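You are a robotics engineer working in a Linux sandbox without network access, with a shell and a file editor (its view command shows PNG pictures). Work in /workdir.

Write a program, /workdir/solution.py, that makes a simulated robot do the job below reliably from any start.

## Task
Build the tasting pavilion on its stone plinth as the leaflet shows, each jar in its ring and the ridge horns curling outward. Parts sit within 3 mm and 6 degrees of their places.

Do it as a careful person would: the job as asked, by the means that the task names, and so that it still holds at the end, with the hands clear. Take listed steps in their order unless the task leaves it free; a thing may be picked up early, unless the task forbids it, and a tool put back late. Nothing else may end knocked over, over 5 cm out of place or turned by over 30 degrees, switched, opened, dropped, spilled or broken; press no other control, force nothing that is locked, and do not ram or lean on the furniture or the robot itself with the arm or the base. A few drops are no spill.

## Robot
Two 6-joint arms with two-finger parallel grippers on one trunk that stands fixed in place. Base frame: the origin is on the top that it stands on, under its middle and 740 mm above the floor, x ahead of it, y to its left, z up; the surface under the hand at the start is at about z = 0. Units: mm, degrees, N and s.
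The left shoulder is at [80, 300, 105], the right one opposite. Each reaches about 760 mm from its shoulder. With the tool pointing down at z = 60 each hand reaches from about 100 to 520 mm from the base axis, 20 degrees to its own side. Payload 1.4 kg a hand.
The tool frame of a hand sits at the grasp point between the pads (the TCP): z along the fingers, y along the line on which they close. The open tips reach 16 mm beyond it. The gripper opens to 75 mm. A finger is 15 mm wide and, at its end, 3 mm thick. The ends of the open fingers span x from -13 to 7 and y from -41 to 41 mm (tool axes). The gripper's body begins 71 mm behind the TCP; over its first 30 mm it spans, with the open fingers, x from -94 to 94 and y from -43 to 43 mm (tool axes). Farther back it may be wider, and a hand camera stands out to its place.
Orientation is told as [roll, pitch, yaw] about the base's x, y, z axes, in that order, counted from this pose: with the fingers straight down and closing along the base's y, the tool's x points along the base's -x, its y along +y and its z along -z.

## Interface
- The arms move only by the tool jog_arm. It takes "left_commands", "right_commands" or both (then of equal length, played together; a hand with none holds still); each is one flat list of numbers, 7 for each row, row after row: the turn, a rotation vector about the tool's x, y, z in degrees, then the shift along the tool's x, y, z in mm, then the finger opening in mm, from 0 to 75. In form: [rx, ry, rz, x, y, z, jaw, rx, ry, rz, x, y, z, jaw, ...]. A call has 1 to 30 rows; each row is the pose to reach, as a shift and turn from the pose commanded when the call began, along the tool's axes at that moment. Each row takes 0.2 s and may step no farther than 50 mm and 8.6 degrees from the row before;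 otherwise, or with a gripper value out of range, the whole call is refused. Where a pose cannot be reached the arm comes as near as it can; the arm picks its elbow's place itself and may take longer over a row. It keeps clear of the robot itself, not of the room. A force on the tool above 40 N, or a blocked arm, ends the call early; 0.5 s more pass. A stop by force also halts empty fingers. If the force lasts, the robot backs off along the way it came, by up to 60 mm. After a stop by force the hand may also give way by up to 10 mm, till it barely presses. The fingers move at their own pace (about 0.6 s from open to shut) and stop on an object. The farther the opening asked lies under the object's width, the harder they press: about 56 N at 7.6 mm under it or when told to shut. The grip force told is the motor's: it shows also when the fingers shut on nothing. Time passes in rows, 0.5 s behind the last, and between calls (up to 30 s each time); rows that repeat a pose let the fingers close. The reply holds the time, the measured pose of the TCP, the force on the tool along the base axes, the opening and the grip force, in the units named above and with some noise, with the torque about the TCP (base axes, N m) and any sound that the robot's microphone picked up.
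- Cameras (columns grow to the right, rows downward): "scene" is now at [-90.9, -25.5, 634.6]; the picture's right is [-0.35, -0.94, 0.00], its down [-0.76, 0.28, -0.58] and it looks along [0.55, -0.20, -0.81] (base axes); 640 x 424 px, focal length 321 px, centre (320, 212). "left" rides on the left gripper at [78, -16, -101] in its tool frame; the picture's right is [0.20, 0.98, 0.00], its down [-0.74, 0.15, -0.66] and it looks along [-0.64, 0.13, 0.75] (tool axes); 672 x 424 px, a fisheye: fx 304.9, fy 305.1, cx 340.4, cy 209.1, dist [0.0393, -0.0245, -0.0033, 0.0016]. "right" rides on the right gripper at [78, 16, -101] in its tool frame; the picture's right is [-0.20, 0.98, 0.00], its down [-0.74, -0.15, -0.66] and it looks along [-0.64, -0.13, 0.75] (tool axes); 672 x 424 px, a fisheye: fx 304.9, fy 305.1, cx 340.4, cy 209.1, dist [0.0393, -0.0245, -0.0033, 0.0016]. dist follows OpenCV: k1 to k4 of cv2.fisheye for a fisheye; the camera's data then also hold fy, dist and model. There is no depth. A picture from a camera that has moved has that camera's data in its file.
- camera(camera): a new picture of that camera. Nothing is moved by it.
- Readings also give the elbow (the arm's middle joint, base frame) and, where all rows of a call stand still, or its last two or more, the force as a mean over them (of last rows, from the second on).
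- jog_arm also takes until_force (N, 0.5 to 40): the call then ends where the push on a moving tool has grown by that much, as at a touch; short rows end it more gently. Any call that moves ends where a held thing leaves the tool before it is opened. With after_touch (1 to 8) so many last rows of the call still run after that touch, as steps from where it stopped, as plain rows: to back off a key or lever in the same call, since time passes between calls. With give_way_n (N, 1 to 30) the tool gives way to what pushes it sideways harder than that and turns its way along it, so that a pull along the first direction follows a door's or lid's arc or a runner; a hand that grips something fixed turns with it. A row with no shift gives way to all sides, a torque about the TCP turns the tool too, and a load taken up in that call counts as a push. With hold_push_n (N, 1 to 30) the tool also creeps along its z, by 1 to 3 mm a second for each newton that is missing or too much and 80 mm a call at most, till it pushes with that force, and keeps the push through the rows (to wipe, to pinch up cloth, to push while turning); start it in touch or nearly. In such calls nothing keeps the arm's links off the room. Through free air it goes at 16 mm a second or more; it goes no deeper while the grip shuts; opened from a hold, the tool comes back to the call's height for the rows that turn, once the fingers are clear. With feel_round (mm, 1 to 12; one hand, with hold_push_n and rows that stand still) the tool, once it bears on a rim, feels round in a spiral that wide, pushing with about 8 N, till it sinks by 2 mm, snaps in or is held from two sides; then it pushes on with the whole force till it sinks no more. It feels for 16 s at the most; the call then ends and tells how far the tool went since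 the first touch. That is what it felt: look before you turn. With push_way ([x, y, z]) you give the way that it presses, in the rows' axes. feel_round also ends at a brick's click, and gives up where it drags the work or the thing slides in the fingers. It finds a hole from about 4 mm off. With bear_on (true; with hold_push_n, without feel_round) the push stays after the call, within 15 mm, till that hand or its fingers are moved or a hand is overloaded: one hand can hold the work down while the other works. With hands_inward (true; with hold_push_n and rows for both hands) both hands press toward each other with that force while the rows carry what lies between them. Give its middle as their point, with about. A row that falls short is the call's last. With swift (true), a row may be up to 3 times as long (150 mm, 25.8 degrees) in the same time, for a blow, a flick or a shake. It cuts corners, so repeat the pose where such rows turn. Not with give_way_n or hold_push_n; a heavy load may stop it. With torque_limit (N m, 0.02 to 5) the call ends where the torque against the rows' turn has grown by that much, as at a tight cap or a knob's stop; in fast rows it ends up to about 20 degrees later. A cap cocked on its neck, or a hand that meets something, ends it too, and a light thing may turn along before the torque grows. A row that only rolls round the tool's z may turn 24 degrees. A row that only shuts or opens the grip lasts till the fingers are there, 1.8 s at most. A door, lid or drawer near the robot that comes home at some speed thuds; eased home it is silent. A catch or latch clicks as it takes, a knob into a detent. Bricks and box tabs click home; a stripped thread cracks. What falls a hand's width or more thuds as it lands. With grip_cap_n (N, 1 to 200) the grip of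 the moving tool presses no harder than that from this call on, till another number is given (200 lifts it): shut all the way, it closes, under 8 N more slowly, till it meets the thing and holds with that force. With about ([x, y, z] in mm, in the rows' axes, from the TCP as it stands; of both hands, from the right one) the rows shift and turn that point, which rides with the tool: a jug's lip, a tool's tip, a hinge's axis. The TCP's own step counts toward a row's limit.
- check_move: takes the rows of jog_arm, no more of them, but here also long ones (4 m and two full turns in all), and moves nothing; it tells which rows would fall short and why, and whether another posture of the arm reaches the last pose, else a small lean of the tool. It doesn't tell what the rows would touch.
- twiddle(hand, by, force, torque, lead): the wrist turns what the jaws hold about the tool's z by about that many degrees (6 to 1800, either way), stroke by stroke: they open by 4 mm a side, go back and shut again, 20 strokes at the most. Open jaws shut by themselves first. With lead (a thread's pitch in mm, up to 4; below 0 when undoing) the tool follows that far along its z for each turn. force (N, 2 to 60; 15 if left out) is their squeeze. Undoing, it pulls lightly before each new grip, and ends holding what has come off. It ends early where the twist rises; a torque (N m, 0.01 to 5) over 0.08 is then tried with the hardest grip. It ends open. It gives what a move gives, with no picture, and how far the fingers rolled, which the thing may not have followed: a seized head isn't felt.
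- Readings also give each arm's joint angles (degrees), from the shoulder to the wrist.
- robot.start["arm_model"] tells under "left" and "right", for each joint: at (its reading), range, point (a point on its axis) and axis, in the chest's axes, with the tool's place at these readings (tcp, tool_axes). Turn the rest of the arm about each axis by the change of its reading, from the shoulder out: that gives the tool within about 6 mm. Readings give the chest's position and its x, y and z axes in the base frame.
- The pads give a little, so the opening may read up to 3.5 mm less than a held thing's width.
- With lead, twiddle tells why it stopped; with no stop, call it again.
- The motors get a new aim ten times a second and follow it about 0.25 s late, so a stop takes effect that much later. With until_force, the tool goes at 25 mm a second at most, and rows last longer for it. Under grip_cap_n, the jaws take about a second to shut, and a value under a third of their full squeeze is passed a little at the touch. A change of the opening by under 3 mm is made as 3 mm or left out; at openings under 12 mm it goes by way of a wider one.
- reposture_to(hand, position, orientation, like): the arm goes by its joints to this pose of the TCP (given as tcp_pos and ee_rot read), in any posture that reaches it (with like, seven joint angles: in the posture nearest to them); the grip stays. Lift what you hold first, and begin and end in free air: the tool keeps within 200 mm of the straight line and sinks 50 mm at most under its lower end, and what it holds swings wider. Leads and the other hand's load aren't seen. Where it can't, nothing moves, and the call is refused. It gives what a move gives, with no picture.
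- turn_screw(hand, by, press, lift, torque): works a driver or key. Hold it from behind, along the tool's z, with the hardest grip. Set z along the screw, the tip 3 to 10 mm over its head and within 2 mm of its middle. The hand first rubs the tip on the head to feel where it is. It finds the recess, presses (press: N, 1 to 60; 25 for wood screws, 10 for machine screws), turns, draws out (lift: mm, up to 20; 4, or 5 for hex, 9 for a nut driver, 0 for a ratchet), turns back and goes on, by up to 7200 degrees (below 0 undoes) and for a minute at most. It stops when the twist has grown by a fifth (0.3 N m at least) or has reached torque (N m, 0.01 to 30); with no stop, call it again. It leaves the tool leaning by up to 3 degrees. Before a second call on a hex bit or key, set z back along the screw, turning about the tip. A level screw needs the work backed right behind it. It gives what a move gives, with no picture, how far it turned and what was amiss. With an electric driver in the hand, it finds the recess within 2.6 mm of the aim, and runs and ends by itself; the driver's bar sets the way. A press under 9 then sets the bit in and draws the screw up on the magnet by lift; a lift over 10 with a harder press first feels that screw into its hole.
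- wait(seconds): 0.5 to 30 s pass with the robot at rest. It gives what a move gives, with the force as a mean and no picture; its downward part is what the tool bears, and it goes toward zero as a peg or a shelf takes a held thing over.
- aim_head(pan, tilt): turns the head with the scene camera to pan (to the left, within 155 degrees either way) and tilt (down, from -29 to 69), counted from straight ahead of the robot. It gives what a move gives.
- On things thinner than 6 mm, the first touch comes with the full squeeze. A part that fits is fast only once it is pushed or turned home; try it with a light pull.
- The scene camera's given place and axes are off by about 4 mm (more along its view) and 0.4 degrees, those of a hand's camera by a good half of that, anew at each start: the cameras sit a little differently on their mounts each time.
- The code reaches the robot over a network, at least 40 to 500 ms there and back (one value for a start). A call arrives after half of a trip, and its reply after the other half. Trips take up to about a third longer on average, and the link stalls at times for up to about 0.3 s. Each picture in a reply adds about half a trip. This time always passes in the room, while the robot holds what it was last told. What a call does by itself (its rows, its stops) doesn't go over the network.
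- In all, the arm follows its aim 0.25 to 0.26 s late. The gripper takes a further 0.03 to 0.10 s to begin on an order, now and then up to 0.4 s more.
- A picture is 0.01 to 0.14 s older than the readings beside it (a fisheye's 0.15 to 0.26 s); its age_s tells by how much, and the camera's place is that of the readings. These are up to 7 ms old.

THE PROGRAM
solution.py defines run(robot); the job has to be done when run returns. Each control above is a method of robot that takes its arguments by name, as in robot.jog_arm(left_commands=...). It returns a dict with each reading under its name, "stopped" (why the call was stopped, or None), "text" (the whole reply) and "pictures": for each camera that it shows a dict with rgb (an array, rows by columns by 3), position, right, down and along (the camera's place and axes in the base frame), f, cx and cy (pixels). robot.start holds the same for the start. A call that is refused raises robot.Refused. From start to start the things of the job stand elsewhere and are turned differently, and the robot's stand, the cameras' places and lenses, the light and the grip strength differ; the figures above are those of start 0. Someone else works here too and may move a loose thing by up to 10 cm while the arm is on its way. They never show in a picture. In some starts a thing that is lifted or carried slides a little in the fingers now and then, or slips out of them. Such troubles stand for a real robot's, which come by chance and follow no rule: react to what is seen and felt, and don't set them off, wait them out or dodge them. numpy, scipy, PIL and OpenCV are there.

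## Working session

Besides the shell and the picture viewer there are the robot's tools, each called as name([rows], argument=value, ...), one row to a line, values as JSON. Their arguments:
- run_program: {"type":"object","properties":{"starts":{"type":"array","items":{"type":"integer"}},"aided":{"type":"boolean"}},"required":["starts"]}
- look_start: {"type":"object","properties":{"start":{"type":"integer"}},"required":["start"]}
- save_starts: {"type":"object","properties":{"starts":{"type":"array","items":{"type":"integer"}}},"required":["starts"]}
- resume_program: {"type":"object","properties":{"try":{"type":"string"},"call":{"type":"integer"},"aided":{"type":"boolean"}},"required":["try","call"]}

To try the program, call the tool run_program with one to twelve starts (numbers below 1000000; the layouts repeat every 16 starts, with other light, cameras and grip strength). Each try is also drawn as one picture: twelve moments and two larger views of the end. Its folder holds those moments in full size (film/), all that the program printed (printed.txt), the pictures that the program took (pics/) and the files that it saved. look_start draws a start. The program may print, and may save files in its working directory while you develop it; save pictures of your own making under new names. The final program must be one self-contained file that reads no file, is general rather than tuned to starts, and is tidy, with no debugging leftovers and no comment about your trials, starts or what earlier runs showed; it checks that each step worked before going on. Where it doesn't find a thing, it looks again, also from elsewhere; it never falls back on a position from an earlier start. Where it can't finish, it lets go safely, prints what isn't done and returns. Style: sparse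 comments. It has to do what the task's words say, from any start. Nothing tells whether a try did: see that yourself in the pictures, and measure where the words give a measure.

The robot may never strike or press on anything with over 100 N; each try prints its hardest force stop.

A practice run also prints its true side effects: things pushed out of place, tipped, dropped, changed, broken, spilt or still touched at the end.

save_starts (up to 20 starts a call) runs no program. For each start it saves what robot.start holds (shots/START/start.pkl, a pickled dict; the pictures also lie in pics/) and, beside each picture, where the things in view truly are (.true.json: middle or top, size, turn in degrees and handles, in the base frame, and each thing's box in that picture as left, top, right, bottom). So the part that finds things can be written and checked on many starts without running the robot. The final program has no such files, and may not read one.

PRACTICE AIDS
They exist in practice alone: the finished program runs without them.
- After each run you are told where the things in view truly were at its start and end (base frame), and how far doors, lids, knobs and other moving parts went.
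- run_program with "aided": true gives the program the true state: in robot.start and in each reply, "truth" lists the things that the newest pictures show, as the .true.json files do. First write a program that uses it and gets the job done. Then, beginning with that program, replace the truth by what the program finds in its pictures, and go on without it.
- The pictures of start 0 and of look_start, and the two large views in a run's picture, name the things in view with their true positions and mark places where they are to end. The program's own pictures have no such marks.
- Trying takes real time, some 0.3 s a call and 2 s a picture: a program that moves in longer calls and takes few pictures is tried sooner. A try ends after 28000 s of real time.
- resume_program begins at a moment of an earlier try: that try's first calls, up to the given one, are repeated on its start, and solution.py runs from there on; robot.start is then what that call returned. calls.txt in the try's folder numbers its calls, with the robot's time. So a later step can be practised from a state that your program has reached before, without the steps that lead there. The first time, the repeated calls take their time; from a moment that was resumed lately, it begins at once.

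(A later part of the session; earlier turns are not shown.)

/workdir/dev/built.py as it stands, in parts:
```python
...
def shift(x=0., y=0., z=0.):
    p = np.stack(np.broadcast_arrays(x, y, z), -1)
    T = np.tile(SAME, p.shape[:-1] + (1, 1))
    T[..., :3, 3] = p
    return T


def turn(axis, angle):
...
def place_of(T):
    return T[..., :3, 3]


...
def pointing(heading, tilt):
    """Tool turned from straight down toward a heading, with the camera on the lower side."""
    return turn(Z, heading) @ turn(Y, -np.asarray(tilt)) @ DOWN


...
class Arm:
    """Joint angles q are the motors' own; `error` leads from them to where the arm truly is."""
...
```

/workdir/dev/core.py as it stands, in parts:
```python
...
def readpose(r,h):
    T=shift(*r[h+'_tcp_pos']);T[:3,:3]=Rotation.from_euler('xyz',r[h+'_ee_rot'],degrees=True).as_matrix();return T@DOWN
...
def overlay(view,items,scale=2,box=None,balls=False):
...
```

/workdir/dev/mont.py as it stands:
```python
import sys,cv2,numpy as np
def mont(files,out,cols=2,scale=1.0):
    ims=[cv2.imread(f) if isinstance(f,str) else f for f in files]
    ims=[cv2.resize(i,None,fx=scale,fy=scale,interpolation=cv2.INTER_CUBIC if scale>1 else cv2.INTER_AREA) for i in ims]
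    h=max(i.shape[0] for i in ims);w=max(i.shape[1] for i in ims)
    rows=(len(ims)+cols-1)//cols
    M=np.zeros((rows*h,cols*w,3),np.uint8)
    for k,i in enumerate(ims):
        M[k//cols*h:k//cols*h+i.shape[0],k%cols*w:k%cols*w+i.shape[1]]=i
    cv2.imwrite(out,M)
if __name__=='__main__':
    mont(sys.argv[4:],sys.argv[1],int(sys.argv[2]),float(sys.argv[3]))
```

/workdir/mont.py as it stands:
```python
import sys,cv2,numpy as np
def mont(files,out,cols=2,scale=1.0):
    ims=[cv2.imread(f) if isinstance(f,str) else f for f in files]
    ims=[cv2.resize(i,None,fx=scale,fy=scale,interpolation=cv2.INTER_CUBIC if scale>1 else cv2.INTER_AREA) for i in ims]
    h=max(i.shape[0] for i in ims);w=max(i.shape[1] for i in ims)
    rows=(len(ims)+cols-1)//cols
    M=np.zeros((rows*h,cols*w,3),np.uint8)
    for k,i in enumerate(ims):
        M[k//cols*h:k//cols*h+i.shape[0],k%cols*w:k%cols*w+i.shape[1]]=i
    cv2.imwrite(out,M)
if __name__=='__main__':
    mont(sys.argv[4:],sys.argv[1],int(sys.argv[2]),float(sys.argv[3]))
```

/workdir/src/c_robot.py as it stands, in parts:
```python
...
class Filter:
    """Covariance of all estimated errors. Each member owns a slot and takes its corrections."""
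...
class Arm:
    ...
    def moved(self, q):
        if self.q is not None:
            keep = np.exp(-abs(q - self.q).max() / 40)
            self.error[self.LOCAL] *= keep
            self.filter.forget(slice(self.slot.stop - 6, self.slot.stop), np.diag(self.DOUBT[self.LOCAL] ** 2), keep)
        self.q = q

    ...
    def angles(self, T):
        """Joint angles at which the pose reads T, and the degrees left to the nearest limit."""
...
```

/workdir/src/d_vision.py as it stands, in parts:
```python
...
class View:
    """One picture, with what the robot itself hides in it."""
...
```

View /workdir/v/a.png

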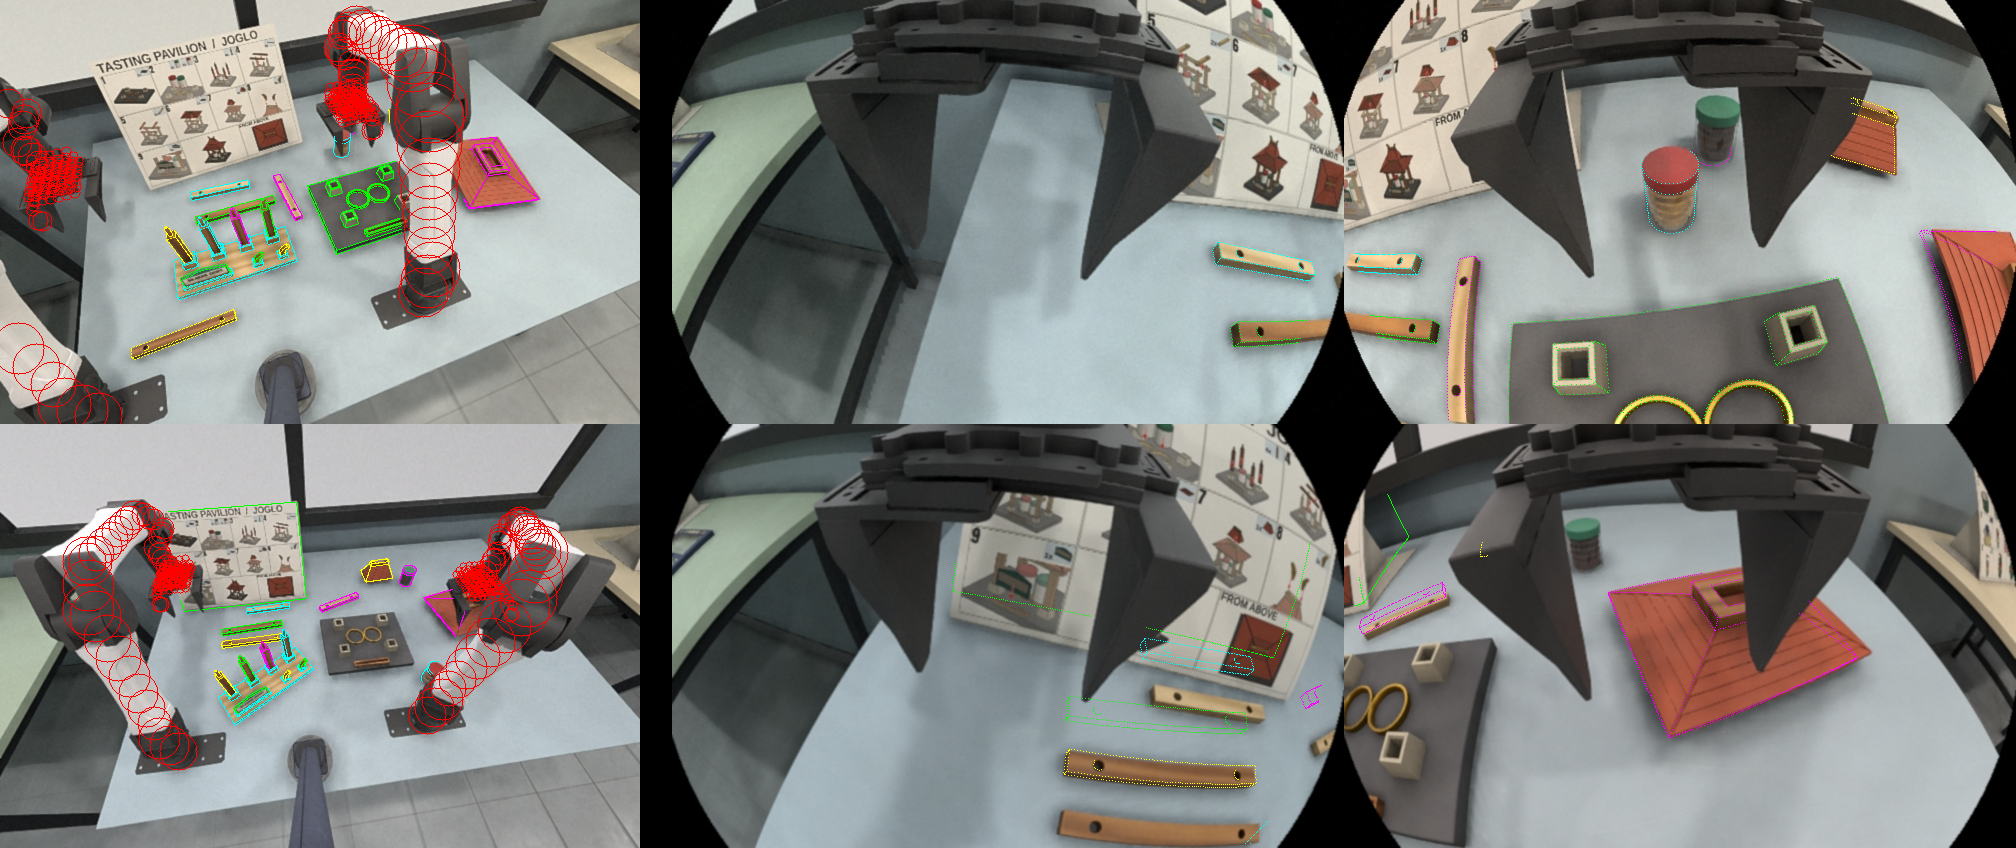

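View /workdir/v/b.png

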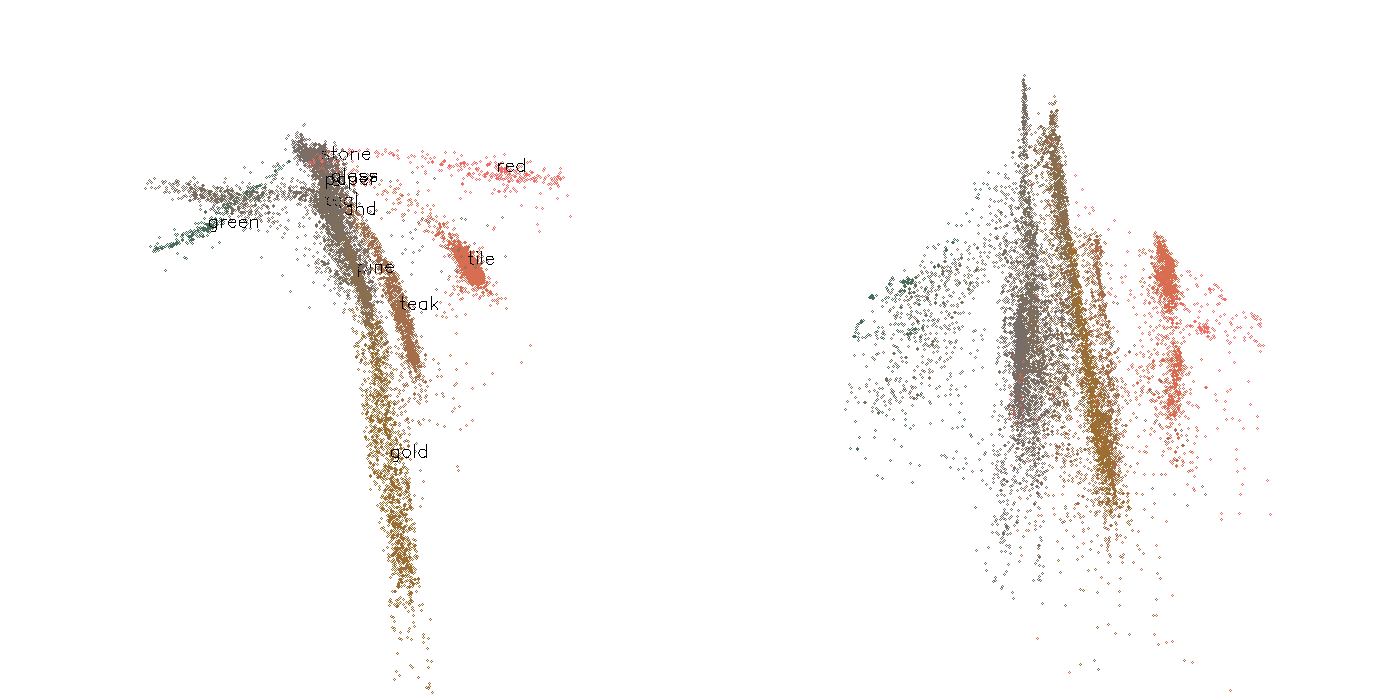

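```bash
cd /workdir/dev; cat > u2.py <<'E'
from core import *
K=Filter();arms=[Arm(h,K) for h in('left','right')]
def depth(t):t=np.radians(t);return 16*np.cos(t)+max(7*np.sin(t),-13*np.sin(t))
for px,py in((307,-300),(257,-300),(307,-200),(257,-200),(307,-150),(357,-300),(357,-150)):
    print('plinth',px,py)
    def rep(name,x,y,tipz,lift,heads,tilts,rolls=(0,)):
        s=f'  {name:10s}'
        for a in arms:
          for h in heads:
            ok=[]
            for t in tilts:
                r=min(a.angles(shift(px+x,py+y,tipz+depth(t)+l)@pointing(h,t))[1] for l in(0,lift))
                if r>1:ok.append(f'{t}({r:.0f})')
            if ok:s+=f' {a.name[0]}{h}: '+' '.join(ok[::max(1,len(ok)//4)])
        print(s)
    rep('long far',60.5,0,136.5,27,(90,-90),range(-20,41,5))
    rep('long near',-35.5,0,136.5,27,(90,-90),range(-20,41,5))
    rep('wide side',12.5,0,147.5+48,14,(90,-90),range(-20,41,5))
    rep('wide end',12.5,39,147.5+50,14,(0,),range(0,41,5))
    rep('steep len',12.5,0,195.5+60,16,(0,),range(0,61,5))
    rep('steep side',12.5,0,195.5+60,16,(90,-90),range(0,71,5))
    rep('horn w',12.5,24,272,13,(0,),range(0,91,5))
    rep('horn t',12.5,-24,272,13,(90,-90),range(0,101,5))
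E
python u2.py
```

```text
plinth 307 -300
  long far  
  long near 
  wide side 
  wide end   r0: 15(2) 20(8) 25(13) 30(18) 35(23) 40(29)
  steep len  r0: 30(4) 35(10) 40(16) 45(22) 50(28) 55(34) 60(41)
  steep side
  horn w     r0: 35(7) 50(25) 65(44) 80(34)
  horn t     l-90: 85(10) 90(23) 95(31) 100(37)
plinth 257 -300
  long far  
  long near 
  wide side 
  wide end   r0: 20(5) 25(10) 30(14) 35(18) 40(23)
  steep len  r0: 30(1) 35(6) 40(12) 45(17) 50(22) 55(27) 60(33)
  steep side
  horn w     r0: 35(3) 50(19) 65(36) 80(24)
  horn t     l-90: 80(13) 85(26) 90(35) 95(42) 100(46)
plinth 307 -200
  long far   r90: 15(2) 20(3) 25(4) 30(5) 35(6) 40(6) r-90: -20(5) -15(4) -10(2)
  long near  l-90: 40(11) r90: 5(2) 15(4) 25(6) 35(7) r-90: -20(4) -15(3) -10(2)
  wide side 
  wide end   r0: 20(5) 25(11) 30(16) 35(21) 40(26)
  steep len  r0: 30(2) 35(8) 40(14) 45(20) 50(26) 55(32) 60(39)
  steep side l-90: 60(2) 65(22) 70(35)
  horn w     r0: 35(4) 50(22) 65(31) 80(21)
  horn t     l-90: 70(21) 75(34) 80(35) 85(35) 90(34) 95(34) 100(34)
plinth 257 -200
  long far   r90: 5(1) 15(4) 25(6) 35(7) r-90: -20(5) -15(4) -10(3) -5(2)
  long near  l-90: 35(9) 40(25) r90: 10(2) 15(4) 20(5) 25(5) 30(6) 35(6) 40(5)
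  wide side 
  wide end   r0: 20(4) 25(8) 30(12) 35(16) 40(20)
  steep len  r0: 35(4) 40(8) 45(13) 50(18) 55(23) 60(28)
  steep side l-90: 55(2) 60(23) 65(36) 70(42)
  horn w     r0: 40(4) 50(13) 60(23) 70(15) 80(5)
  horn t     l-90: 65(21) 75(42) 85(40) 95(40)
plinth 307 -150
  long far   r90: 15(3) 20(5) 25(8) 30(10) 35(12) 40(14) r-90: -20(8) -15(6) -10(4) -5(1)
  long near  l-90: 30(7) 35(24) 40(35) r90: 5(3) 15(7) 25(12) 35(16) r-90: -20(9) -15(7) -10(5) -5(2)
  wide side  r90: 30(1) 35(4) 40(5)
  wide end   r0: 20(3) 25(8) 30(13) 35(18) 40(24)
  steep len  r0: 35(6) 40(12) 45(17) 50(23) 55(30) 60(30)
  steep side l-90: 55(11) 60(27) 65(35) 70(33)
  horn w     r0: 40(6) 50(19) 60(27) 70(19) 80(12) 90(8)
  horn t     l-90: 60(9) 70(35) 80(31) 90(30) 100(30)
plinth 357 -300
  long far  
  long near 
  wide side 
  wide end   r0: 15(2) 20(8) 25(14) 30(20) 35(27) 40(33)
  steep len  r0: 30(5) 35(12) 40(19) 45(26) 50(33) 55(40) 60(47)
  steep side
  horn w     r0: 30(1) 45(23) 60(44) 75(48) 90(33)
  horn t     l-90: 95(14) 100(22)
plinth 357 -150
  long far   r90: 25(2) 30(5) 35(7) 40(9) r-90: -20(5) -15(2)
  long near  l-90: 35(2) 40(21) r90: 5(1) 15(6) 25(10) 35(14) r-90: -20(9) -15(7) -10(5) -5(3)
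  wide side  r90: 40(2)
  wide end   r0: 20(2) 25(8) 30(15) 35(21) 40(27)
  steep len  r0: 35(7) 40(15) 45(22) 50(29) 55(36) 60(37)
  steep side l-90: 60(4) 65(23) 70(28)
  horn w     l0: 75(5) 80(2) r0: 40(9) 50(24) 60(34) 70(28) 80(22) 90(19)
  horn t     l-90: 65(3) 75(28) 85(25) 95(25)
```

```bash
cd /workdir/dev; cat > u2.py <<'E'
from core import *
K=Filter();a=Arm('right',K)
def depth(t):t=np.radians(t);return 16*np.cos(t)+max(7*np.sin(t),-13*np.sin(t))
for px,py in((307,-300),(257,-300),(307,-250),(357,-300),(307,-350)):
  for x in(60.5,-35.5):
    print('plinth',px,py,x)
    for lean in(0,3,6):
      s=f'  lean {lean}'
      for off in(-70,-35,0,35,70):
        b=max((a.angles(shift(px+x,py,162)@turn(Y,-lean)@shift(0,off,2+depth(t))@pointing(h,t))[1],h,t) for h in(90,-90) for t in range(-20,41,5))
        s+=f' | {off}: {b[0]:.1f} h{b[1]} t{b[2]}'
      print(s)
for px,py in((307,-300),(257,-300),(307,-250),(307,-200),(307,-150)):
    for lean in(3,6,9):
      s=f'  wide {px} {py} lean {lean}'
      for off in(-30,0,30):
        b=max((a.angles(shift(px+12.5,py,160)@turn(Y,-lean)@shift(0,off,48+depth(t))@pointing(h,t))[1],h,t) for h in(90,-90) for t in range(-20,41,5))
        s+=f' | {off}: {b[0]:.1f} h{b[1]} t{b[2]}'
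      print(s)
E
python u2.py
```

```text
plinth 307 -300 60.5
  lean 0 | -70: 2.4 h90 t-20 | -35: -0.1 h90 t-15 | 0: -0.9 h90 t0 | 35: -0.1 h-90 t-15 | 70: 2.4 h-90 t-20
  lean 3 | -70: 5.7 h90 t-20 | -35: 3.3 h90 t-10 | 0: 2.7 h90 t0 | 35: 3.3 h-90 t-10 | 70: 5.7 h-90 t-20
  lean 6 | -70: 9.1 h90 t-20 | -35: 6.7 h90 t-10 | 0: 6.2 h90 t0 | 35: 6.7 h-90 t-10 | 70: 9.1 h-90 t-20
plinth 307 -300 -35.5
  lean 0 | -70: 2.6 h-90 t25 | -35: -0.2 h-90 t10 | 0: -1.1 h90 t0 | 35: -0.2 h90 t10 | 70: 2.6 h90 t25
  lean 3 | -70: 5.1 h-90 t25 | -35: 2.3 h-90 t10 | 0: 1.3 h90 t0 | 35: 2.3 h90 t10 | 70: 5.1 h90 t25
  lean 6 | -70: 7.7 h-90 t25 | -35: 4.7 h-90 t10 | 0: 3.7 h90 t0 | 35: 4.7 h90 t10 | 70: 7.7 h90 t25
plinth 257 -300 60.5
  lean 0 | -70: 3.0 h-90 t25 | -35: 0.5 h-90 t10 | 0: 0.0 h90 t0 | 35: 0.5 h90 t10 | 70: 3.0 h90 t25
  lean 3 | -70: 6.1 h-90 t25 | -35: 3.5 h-90 t10 | 0: 2.9 h90 t0 | 35: 3.5 h90 t10 | 70: 6.1 h90 t25
  lean 6 | -70: 9.1 h-90 t25 | -35: 6.4 h-90 t10 | 0: 5.8 h90 t0 | 35: 6.4 h90 t10 | 70: 9.1 h90 t25
plinth 257 -300 -35.5
  lean 0 | -70: 0.8 h-90 t20 | -35: -2.6 h-90 t10 | 0: -4.1 h90 t0 | 35: -2.6 h90 t10 | 70: 0.8 h90 t20
  lean 3 | -70: 2.9 h-90 t20 | -35: -0.7 h-90 t10 | 0: -2.3 h90 t0 | 35: -0.7 h90 t10 | 70: 2.9 h90 t20
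  lean 6 | -70: 5.0 h-90 t20 | -35: 1.3 h-90 t10 | 0: -0.5 h90 t0 | 35: 1.3 h90 t10 | 70: 5.0 h90 t20
plinth 307 -250 60.5
  lean 0 | -70: -0.7 h90 t-5 | -35: -0.8 h-90 t-5 | 0: 0.9 h-90 t-20 | 35: 3.6 h90 t35 | 70: 9.2 h90 t40
  lean 3 | -70: 2.8 h90 t-5 | -35: 2.7 h-90 t0 | 0: 4.2 h-90 t-20 | 35: 7.2 h90 t35 | 70: 12.8 h90 t40
  lean 6 | -70: 6.3 h90 t-5 | -35: 6.2 h-90 t0 | 0: 7.5 h-90 t-20 | 35: 10.8 h90 t35 | 70: 16.4 h90 t40
plinth 307 -250 -35.5
  lean 0 | -70: -0.8 h-90 t5 | -35: -0.9 h90 t0 | 0: 0.7 h90 t15 | 35: 4.5 h90 t30 | 70: 11.0 h90 t40
  lean 3 | -70: 1.6 h-90 t5 | -35: 1.5 h90 t5 | 0: 3.2 h90 t15 | 35: 7.1 h90 t30 | 70: 13.7 h90 t40
  lean 6 | -70: 4.0 h-90 t5 | -35: 3.9 h90 t5 | 0: 5.8 h90 t15 | 35: 9.7 h90 t30 | 70: 16.4 h90 t40
plinth 357 -300 60.5
  lean 0 | -70: -0.5 h90 t-20 | -35: -3.2 h90 t-20 | 0: -4.4 h90 t0 | 35: -3.2 h-90 t-20 | 70: -0.5 h-90 t-20
  lean 3 | -70: 3.5 h90 t-20 | -35: 1.0 h90 t-15 | 0: -0.0 h90 t0 | 35: 1.0 h-90 t-15 | 70: 3.5 h-90 t-20
  lean 6 | -70: 7.5 h90 t-20 | -35: 5.0 h90 t-15 | 0: 4.2 h90 t0 | 35: 5.0 h-90 t-15 | 70: 7.5 h-90 t-20
plinth 357 -300 -35.5
  lean 0 | -70: 3.0 h-90 t25 | -35: 0.5 h-90 t10 | 0: 0.0 h90 t0 | 35: 0.5 h90 t10 | 70: 3.0 h90 t25
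  lean 3 | -70: 6.1 h-90 t25 | -35: 3.5 h-90 t10 | 0: 3.0 h90 t0 | 35: 3.5 h90 t10 | 70: 6.1 h90 t25
  lean 6 | -70: 9.2 h-90 t25 | -35: 6.5 h-90 t10 | 0: 5.9 h90 t0 | 35: 6.5 h90 t10 | 70: 9.2 h90 t25
plinth 307 -350 60.5
  lean 0 | -70: 9.2 h-90 t40 | -35: 3.6 h-90 t35 | 0: 0.9 h90 t-20 | 35: -0.8 h90 t-5 | 70: -0.7 h-90 t-5
  lean 3 | -70: 12.8 h-90 t40 | -35: 7.2 h-90 t35 | 0: 4.2 h90 t-20 | 35: 2.7 h90 t0 | 70: 2.8 h-90 t-5
  lean 6 | -70: 16.4 h-90 t40 | -35: 10.8 h-90 t35 | 0: 7.5 h90 t-20 | 35: 6.2 h90 t0 | 70: 6.3 h-90 t-5
plinth 307 -350 -35.5
  lean 0 | -70: 11.0 h-90 t40 | -35: 4.5 h-90 t30 | 0: 0.7 h-90 t15 | 35: -0.9 h-90 t0 | 70: -0.8 h90 t5
  lean 3 | -70: 13.7 h-90 t40 | -35: 7.1 h-90 t30 | 0: 3.2 h-90 t15 | 35: 1.5 h-90 t5 | 70: 1.6 h90 t5
  lean 6 | -70: 16.4 h-90 t40 | -35: 9.7 h-90 t30 | 0: 5.8 h-90 t15 | 35: 3.9 h-90 t5 | 70: 4.0 h90 t5
  wide 307 -300 lean 3 | -30: -7.1 h-90 t10 | 0: -7.4 h90 t0 | 30: -7.1 h90 t10
  wide 307 -300 lean 6 | -30: -3.9 h-90 t10 | 0: -4.4 h90 t0 | 30: -3.9 h90 t10
  wide 307 -300 lean 9 | -30: -0.8 h-90 t10 | 0: -1.4 h90 t0 | 30: -0.8 h90 t10
  wide 257 -300 lean 3 | -30: -8.0 h-90 t10 | 0: -8.7 h90 t0 | 30: -8.0 h90 t10
  wide 257 -300 lean 6 | -30: -5.5 h-90 t10 | 0: -6.4 h90 t0 | 30: -5.5 h90 t10
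  wide 257 -300 lean 9 | -30: -3.0 h-90 t10 | 0: -4.0 h90 t0 | 30: -3.0 h90 t10
  wide 307 -250 lean 3 | -30: -7.3 h90 t5 | 0: -6.1 h90 t20 | 30: -3.0 h90 t30
  wide 307 -250 lean 6 | -30: -4.2 h90 t5 | 0: -2.9 h90 t20 | 30: 0.2 h90 t30
  wide 307 -250 lean 9 | -30: -1.2 h90 t5 | 0: 0.3 h90 t15 | 30: 3.4 h90 t30
  wide 307 -200 lean 3 | -30: -4.2 h90 t25 | 0: 0.2 h90 t40 | 30: 5.8 h90 t40
  wide 307 -200 lean 6 | -30: -1.0 h90 t25 | 0: 3.4 h90 t40 | 30: 9.1 h90 t40
  wide 307 -200 lean 9 | -30: 2.2 h90 t25 | 0: 6.5 h90 t35 | 30: 12.4 h90 t40
  wide 307 -150 lean 3 | -30: 3.9 h90 t40 | 0: 9.2 h90 t40 | 30: 13.9 h90 t40
  wide 307 -150 lean 6 | -30: 7.2 h90 t40 | 0: 12.6 h90 t40 | 30: 17.3 h90 t40
  wide 307 -150 lean 9 | -30: 10.5 h90 t40 | 0: 15.9 h90 t40 | 30: 20.5 h90 t40
```

```bash
cd /workdir/dev; cat > u3.py <<'E'
from core import *
L=pickle.load(open('../runs/002_start0/log.pkl','rb'));L3=pickle.load(open('../runs/003_start0/log.pkl','rb'));o=[]
K=Filter();arms=[Arm(h,K) for h in('left','right')];arms[1].error[:6]=[-.1,-.2,.5,.8,-.7,-4.05]
for e in(L[18],L[19],L[13],L3[86],L3[77],L[9]):
    for a in arms:a.moved(a.angles(readpose(e['last'],a.name))[0])
    v=View(e['pic'],arms[e['cam']=='right'],arms);im=overlay(v,[],1,balls=True);o.append(im);print(e['last']['right_tcp_pos'],place_of(e['cmd']['right']))
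mont(o,'../v/a.png',3,1)
E
python u3.py; grep -n -i "itself\|short\|clear" ../runs/00[23]_start0/printed.txt | head
```

```text
[85.4, -46.1, 123.1] [ 200. -100.  100.]
[88.5, -25.5, 90.9] [215. -80.  70.]
[282.2, -511.8, 138.7] [ 280. -600.  130.]
[297.4, -300.1, 198.7] [ 299.99 -300.    200.  ]
[240.8, -79.8, 189.4] [239.99 -80.02 189.99]
[288.9, -329.0, 110.7] [ 300. -330.  110.]
../runs/002_start0/printed.txt:2:[{'name': 'teak post', 'centre': [294.0, 128.0, 79.0], 'size': [16.0, 16.0, 138.0], 'yaw': -90.0, 'tilt': 0, 'foot_top_z': [10.0, 149.0]}, {'name': 'teak post', 'centre': [295.0, 68.0, 79.0], 'size': [16.0, 16.0, 138.0], 'yaw': -90.0, 'tilt': 0, 'foot_top_z': [10.0, 149.0]}, {'name': 'teak post', 'centre': [295.0, 8.0, 79.0], 'size': [16.0, 16.0, 138.0], 'yaw': -90.0, 'tilt': 0, 'foot_top_z': [10.0, 149.0]}, {'name': 'teak post', 'centre': [295.0, -52.0, 79.0], 'size': [16.0, 16.0, 138.0], 'yaw': -90.0, 'tilt': 0, 'foot_top_z': [10.0, 149.0]}, {'name': 'jam tasting jar', 'centre': [503.0, -306.0, 32.0], 'size': [44.0, 44.0, 63.0], 'yaw': 1.0, 'tilt': 0, 'foot_top_z': [0.0, 63.0]}, {'name': 'choco tasting jar', 'centre': [581.0, -364.0, 32.0], 'size': [44.0, 44.0, 63.0], 'yaw': -53.0, 'tilt': 0, 'foot_top_z': [0.0, 63.0]}, {'name': 'long beam', 'centre': [403.0, 8.0, 6.0], 'size': [190.0, 18.0, 12.0], 'yaw': -90.0, 'tilt': 0, 'foot_top_z': [0.0, 12.0]}, {'name': 'long beam', 'centre': [149.0, 156.0, 6.0], 'size': [190.0, 18.0, 12.0], 'yaw': 92.0, 'tilt': 0, 'foot_top_z': [0.0, 12.0]}, {'name': 'short beam', 'centre': [479.0, 34.0, 6.0], 'size': [146.0, 18.0, 12.0], 'yaw': 86.0, 'tilt': 0, 'foot_top_z': [0.0, 12.0]}, {'name': 'short beam', 'centre': [400.0, -119.0, 6.0], 'size': [146.0, 18.0, 12.0], 'yaw': 5.0, 'tilt': 0, 'foot_top_z': [0.0, 12.0]}, {'name': 'wide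 roof', 'centre': [297.0, -621.0, 31.0], 'size': [224.0, 176.0, 61.0], 'yaw': 168.0, 'tilt': 0, 'foot_top_z': [0.0, 61.0]}, {'name': 'steep roof', 'centre': [562.0, -542.0, 37.0], 'size': [104.0, 62.0, 74.0], 'yaw': 64.0, 'tilt': 0, 'foot_top_z': [0.0, 74.0]}, {'name': 'ridge horn', 'centre': [245.0, -13.0, 27.0], 'size': [23.0, 8.0, 33.0], 'yaw': -90.0, 'tilt': 0, 'foot_top_z': [10.0, 43.0]}, {'name': 'ridge horn', 'centre': [245.0, -68.0, 27.0], 'size': [23.0, 8.0, 33.0], 'yaw': -90.0, 'tilt': 0, 'foot_top_z': [10.0, 43.0]}, {'name': 'tasting sign', 'centre': [242.0, 98.0, 35.0], 'size': [90.0, 5.0, 50.0], 'yaw': -90.0, 'tilt': 0, 'foot_top_z': [10.0, 60.0]}, {'name': 'stone plinth', 'centre': [307.0, -300.0, 21.0], 'size': [250.0, 195.0, 42.0], 'yaw': -90.0, 'tilt': 0, 'foot_top_z': [0.0, 42.0]}]
../runs/002_start0/printed.txt:48:{'stopped': None, 'text': 'taken', 'taken': '', 'truth': [{'name': 'teak post', 'centre': [294.0, 128.0, 79.0], 'size': [16.0, 16.0, 138.0], 'yaw': -90.0, 'tilt': 0, 'foot_top_z': [10.0, 149.0]}, {'name': 'teak post', 'centre': [295.0, 68.0, 79.0], 'size': [16.0, 16.0, 138.0], 'yaw': -90.0, 'tilt': 0, 'foot_top_z': [10.0, 149.0]}, {'name': 'teak post', 'centre': [295.0, 8.0, 79.0], 'size': [16.0, 16.0, 138.0], 'yaw': -90.0, 'tilt': 0, 'foot_top_z': [10.0, 149.0]}, {'name': 'teak post', 'centre': [295.0, -52.0, 79.0], 'size': [16.0, 16.0, 138.0], 'yaw': -90.0, 'tilt': 0, 'foot_top_z': [10.0, 149.0]}, {'name': 'jam tasting jar', 'centre': [503.0, -306.0, 32.0], 'size': [44.0, 44.0, 63.0], 'yaw': 1.0, 'tilt': 0, 'foot_top_z': [0.0, 63.0]}, {'name': 'choco tasting jar', 'centre': [581.0, -364.0, 32.0], 'size': [44.0, 44.0, 63.0], 'yaw': -53.0, 'tilt': 0, 'foot_top_z': [0.0, 63.0]}, {'name': 'long beam', 'centre': [403.0, 8.0, 6.0], 'size': [190.0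, 18.0, 12.0], 'yaw': -90.0, 'tilt': 0, 'foot_top_z': [0.0, 12.0]}, {'name': 'long beam', 'centre': [149.0, 156.0, 6.0], 'size': [190.0, 18.0, 12.0], 'yaw': 92.0, 'tilt': 0, 'foot_top_z': [0.0, 12.0]}, {'name': 'short beam', 'centre': [479.0, 34.0, 6.0], 'size': [146.0, 18.0, 12.0], 'yaw': 86.0, 'tilt': 0, 'foot_top_z': [0.0, 12.0]}, {'name': 'short beam', 'centre': [400.0, -119.0, 6.0], 'size': [146.0, 18.0, 12.0], 'yaw': 5.0, 'tilt': 0, 'foot_top_z': [0.0, 12.0]}, {'name': 'wide roof', 'centre': [297.0, -621.0, 31.0], 'size': [224.0, 176.0, 61.0], 'yaw': 168.0, 'tilt': 0, 'foot_top_z': [0.0, 61.0]}, {'name': 'steep roof', 'centre': [562.0, -542.0, 37.0], 'size': [104.0, 62.0, 74.0], 'yaw': 64.0, 'tilt': 0, 'foot_top_z': [0.0, 74.0]}, {'name': 'ridge horn', 'centre': [245.0, -13.0, 27.0], 'size': [23.0, 8.0, 33.0], 'yaw': -90.0, 'tilt': 0, 'foot_top_z': [10.0, 43.0]}, {'name': 'ridge horn', 'centre': [245.0, -68.0, 27.0], 'size': [23.0, 8.0, 33.0], 'yaw': -90.0, 'tilt': 0, 'foot_top_z': [10.0, 43.0]}, {'name': 'tasting sign', 'centre': [242.0, 98.0, 35.0], 'size': [90.0, 5.0, 50.0], 'yaw': -90.0, 'tilt': 0, 'foot_top_z': [10.0, 60.0]}, {'name': 'stone plinth', 'centre': [307.0, -300.0, 21.0], 'size': [250.0, 195.0, 42.0], 'yaw': -90.0, 'tilt': 0, 'foot_top_z': [0.0, 42.0]}]}
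```

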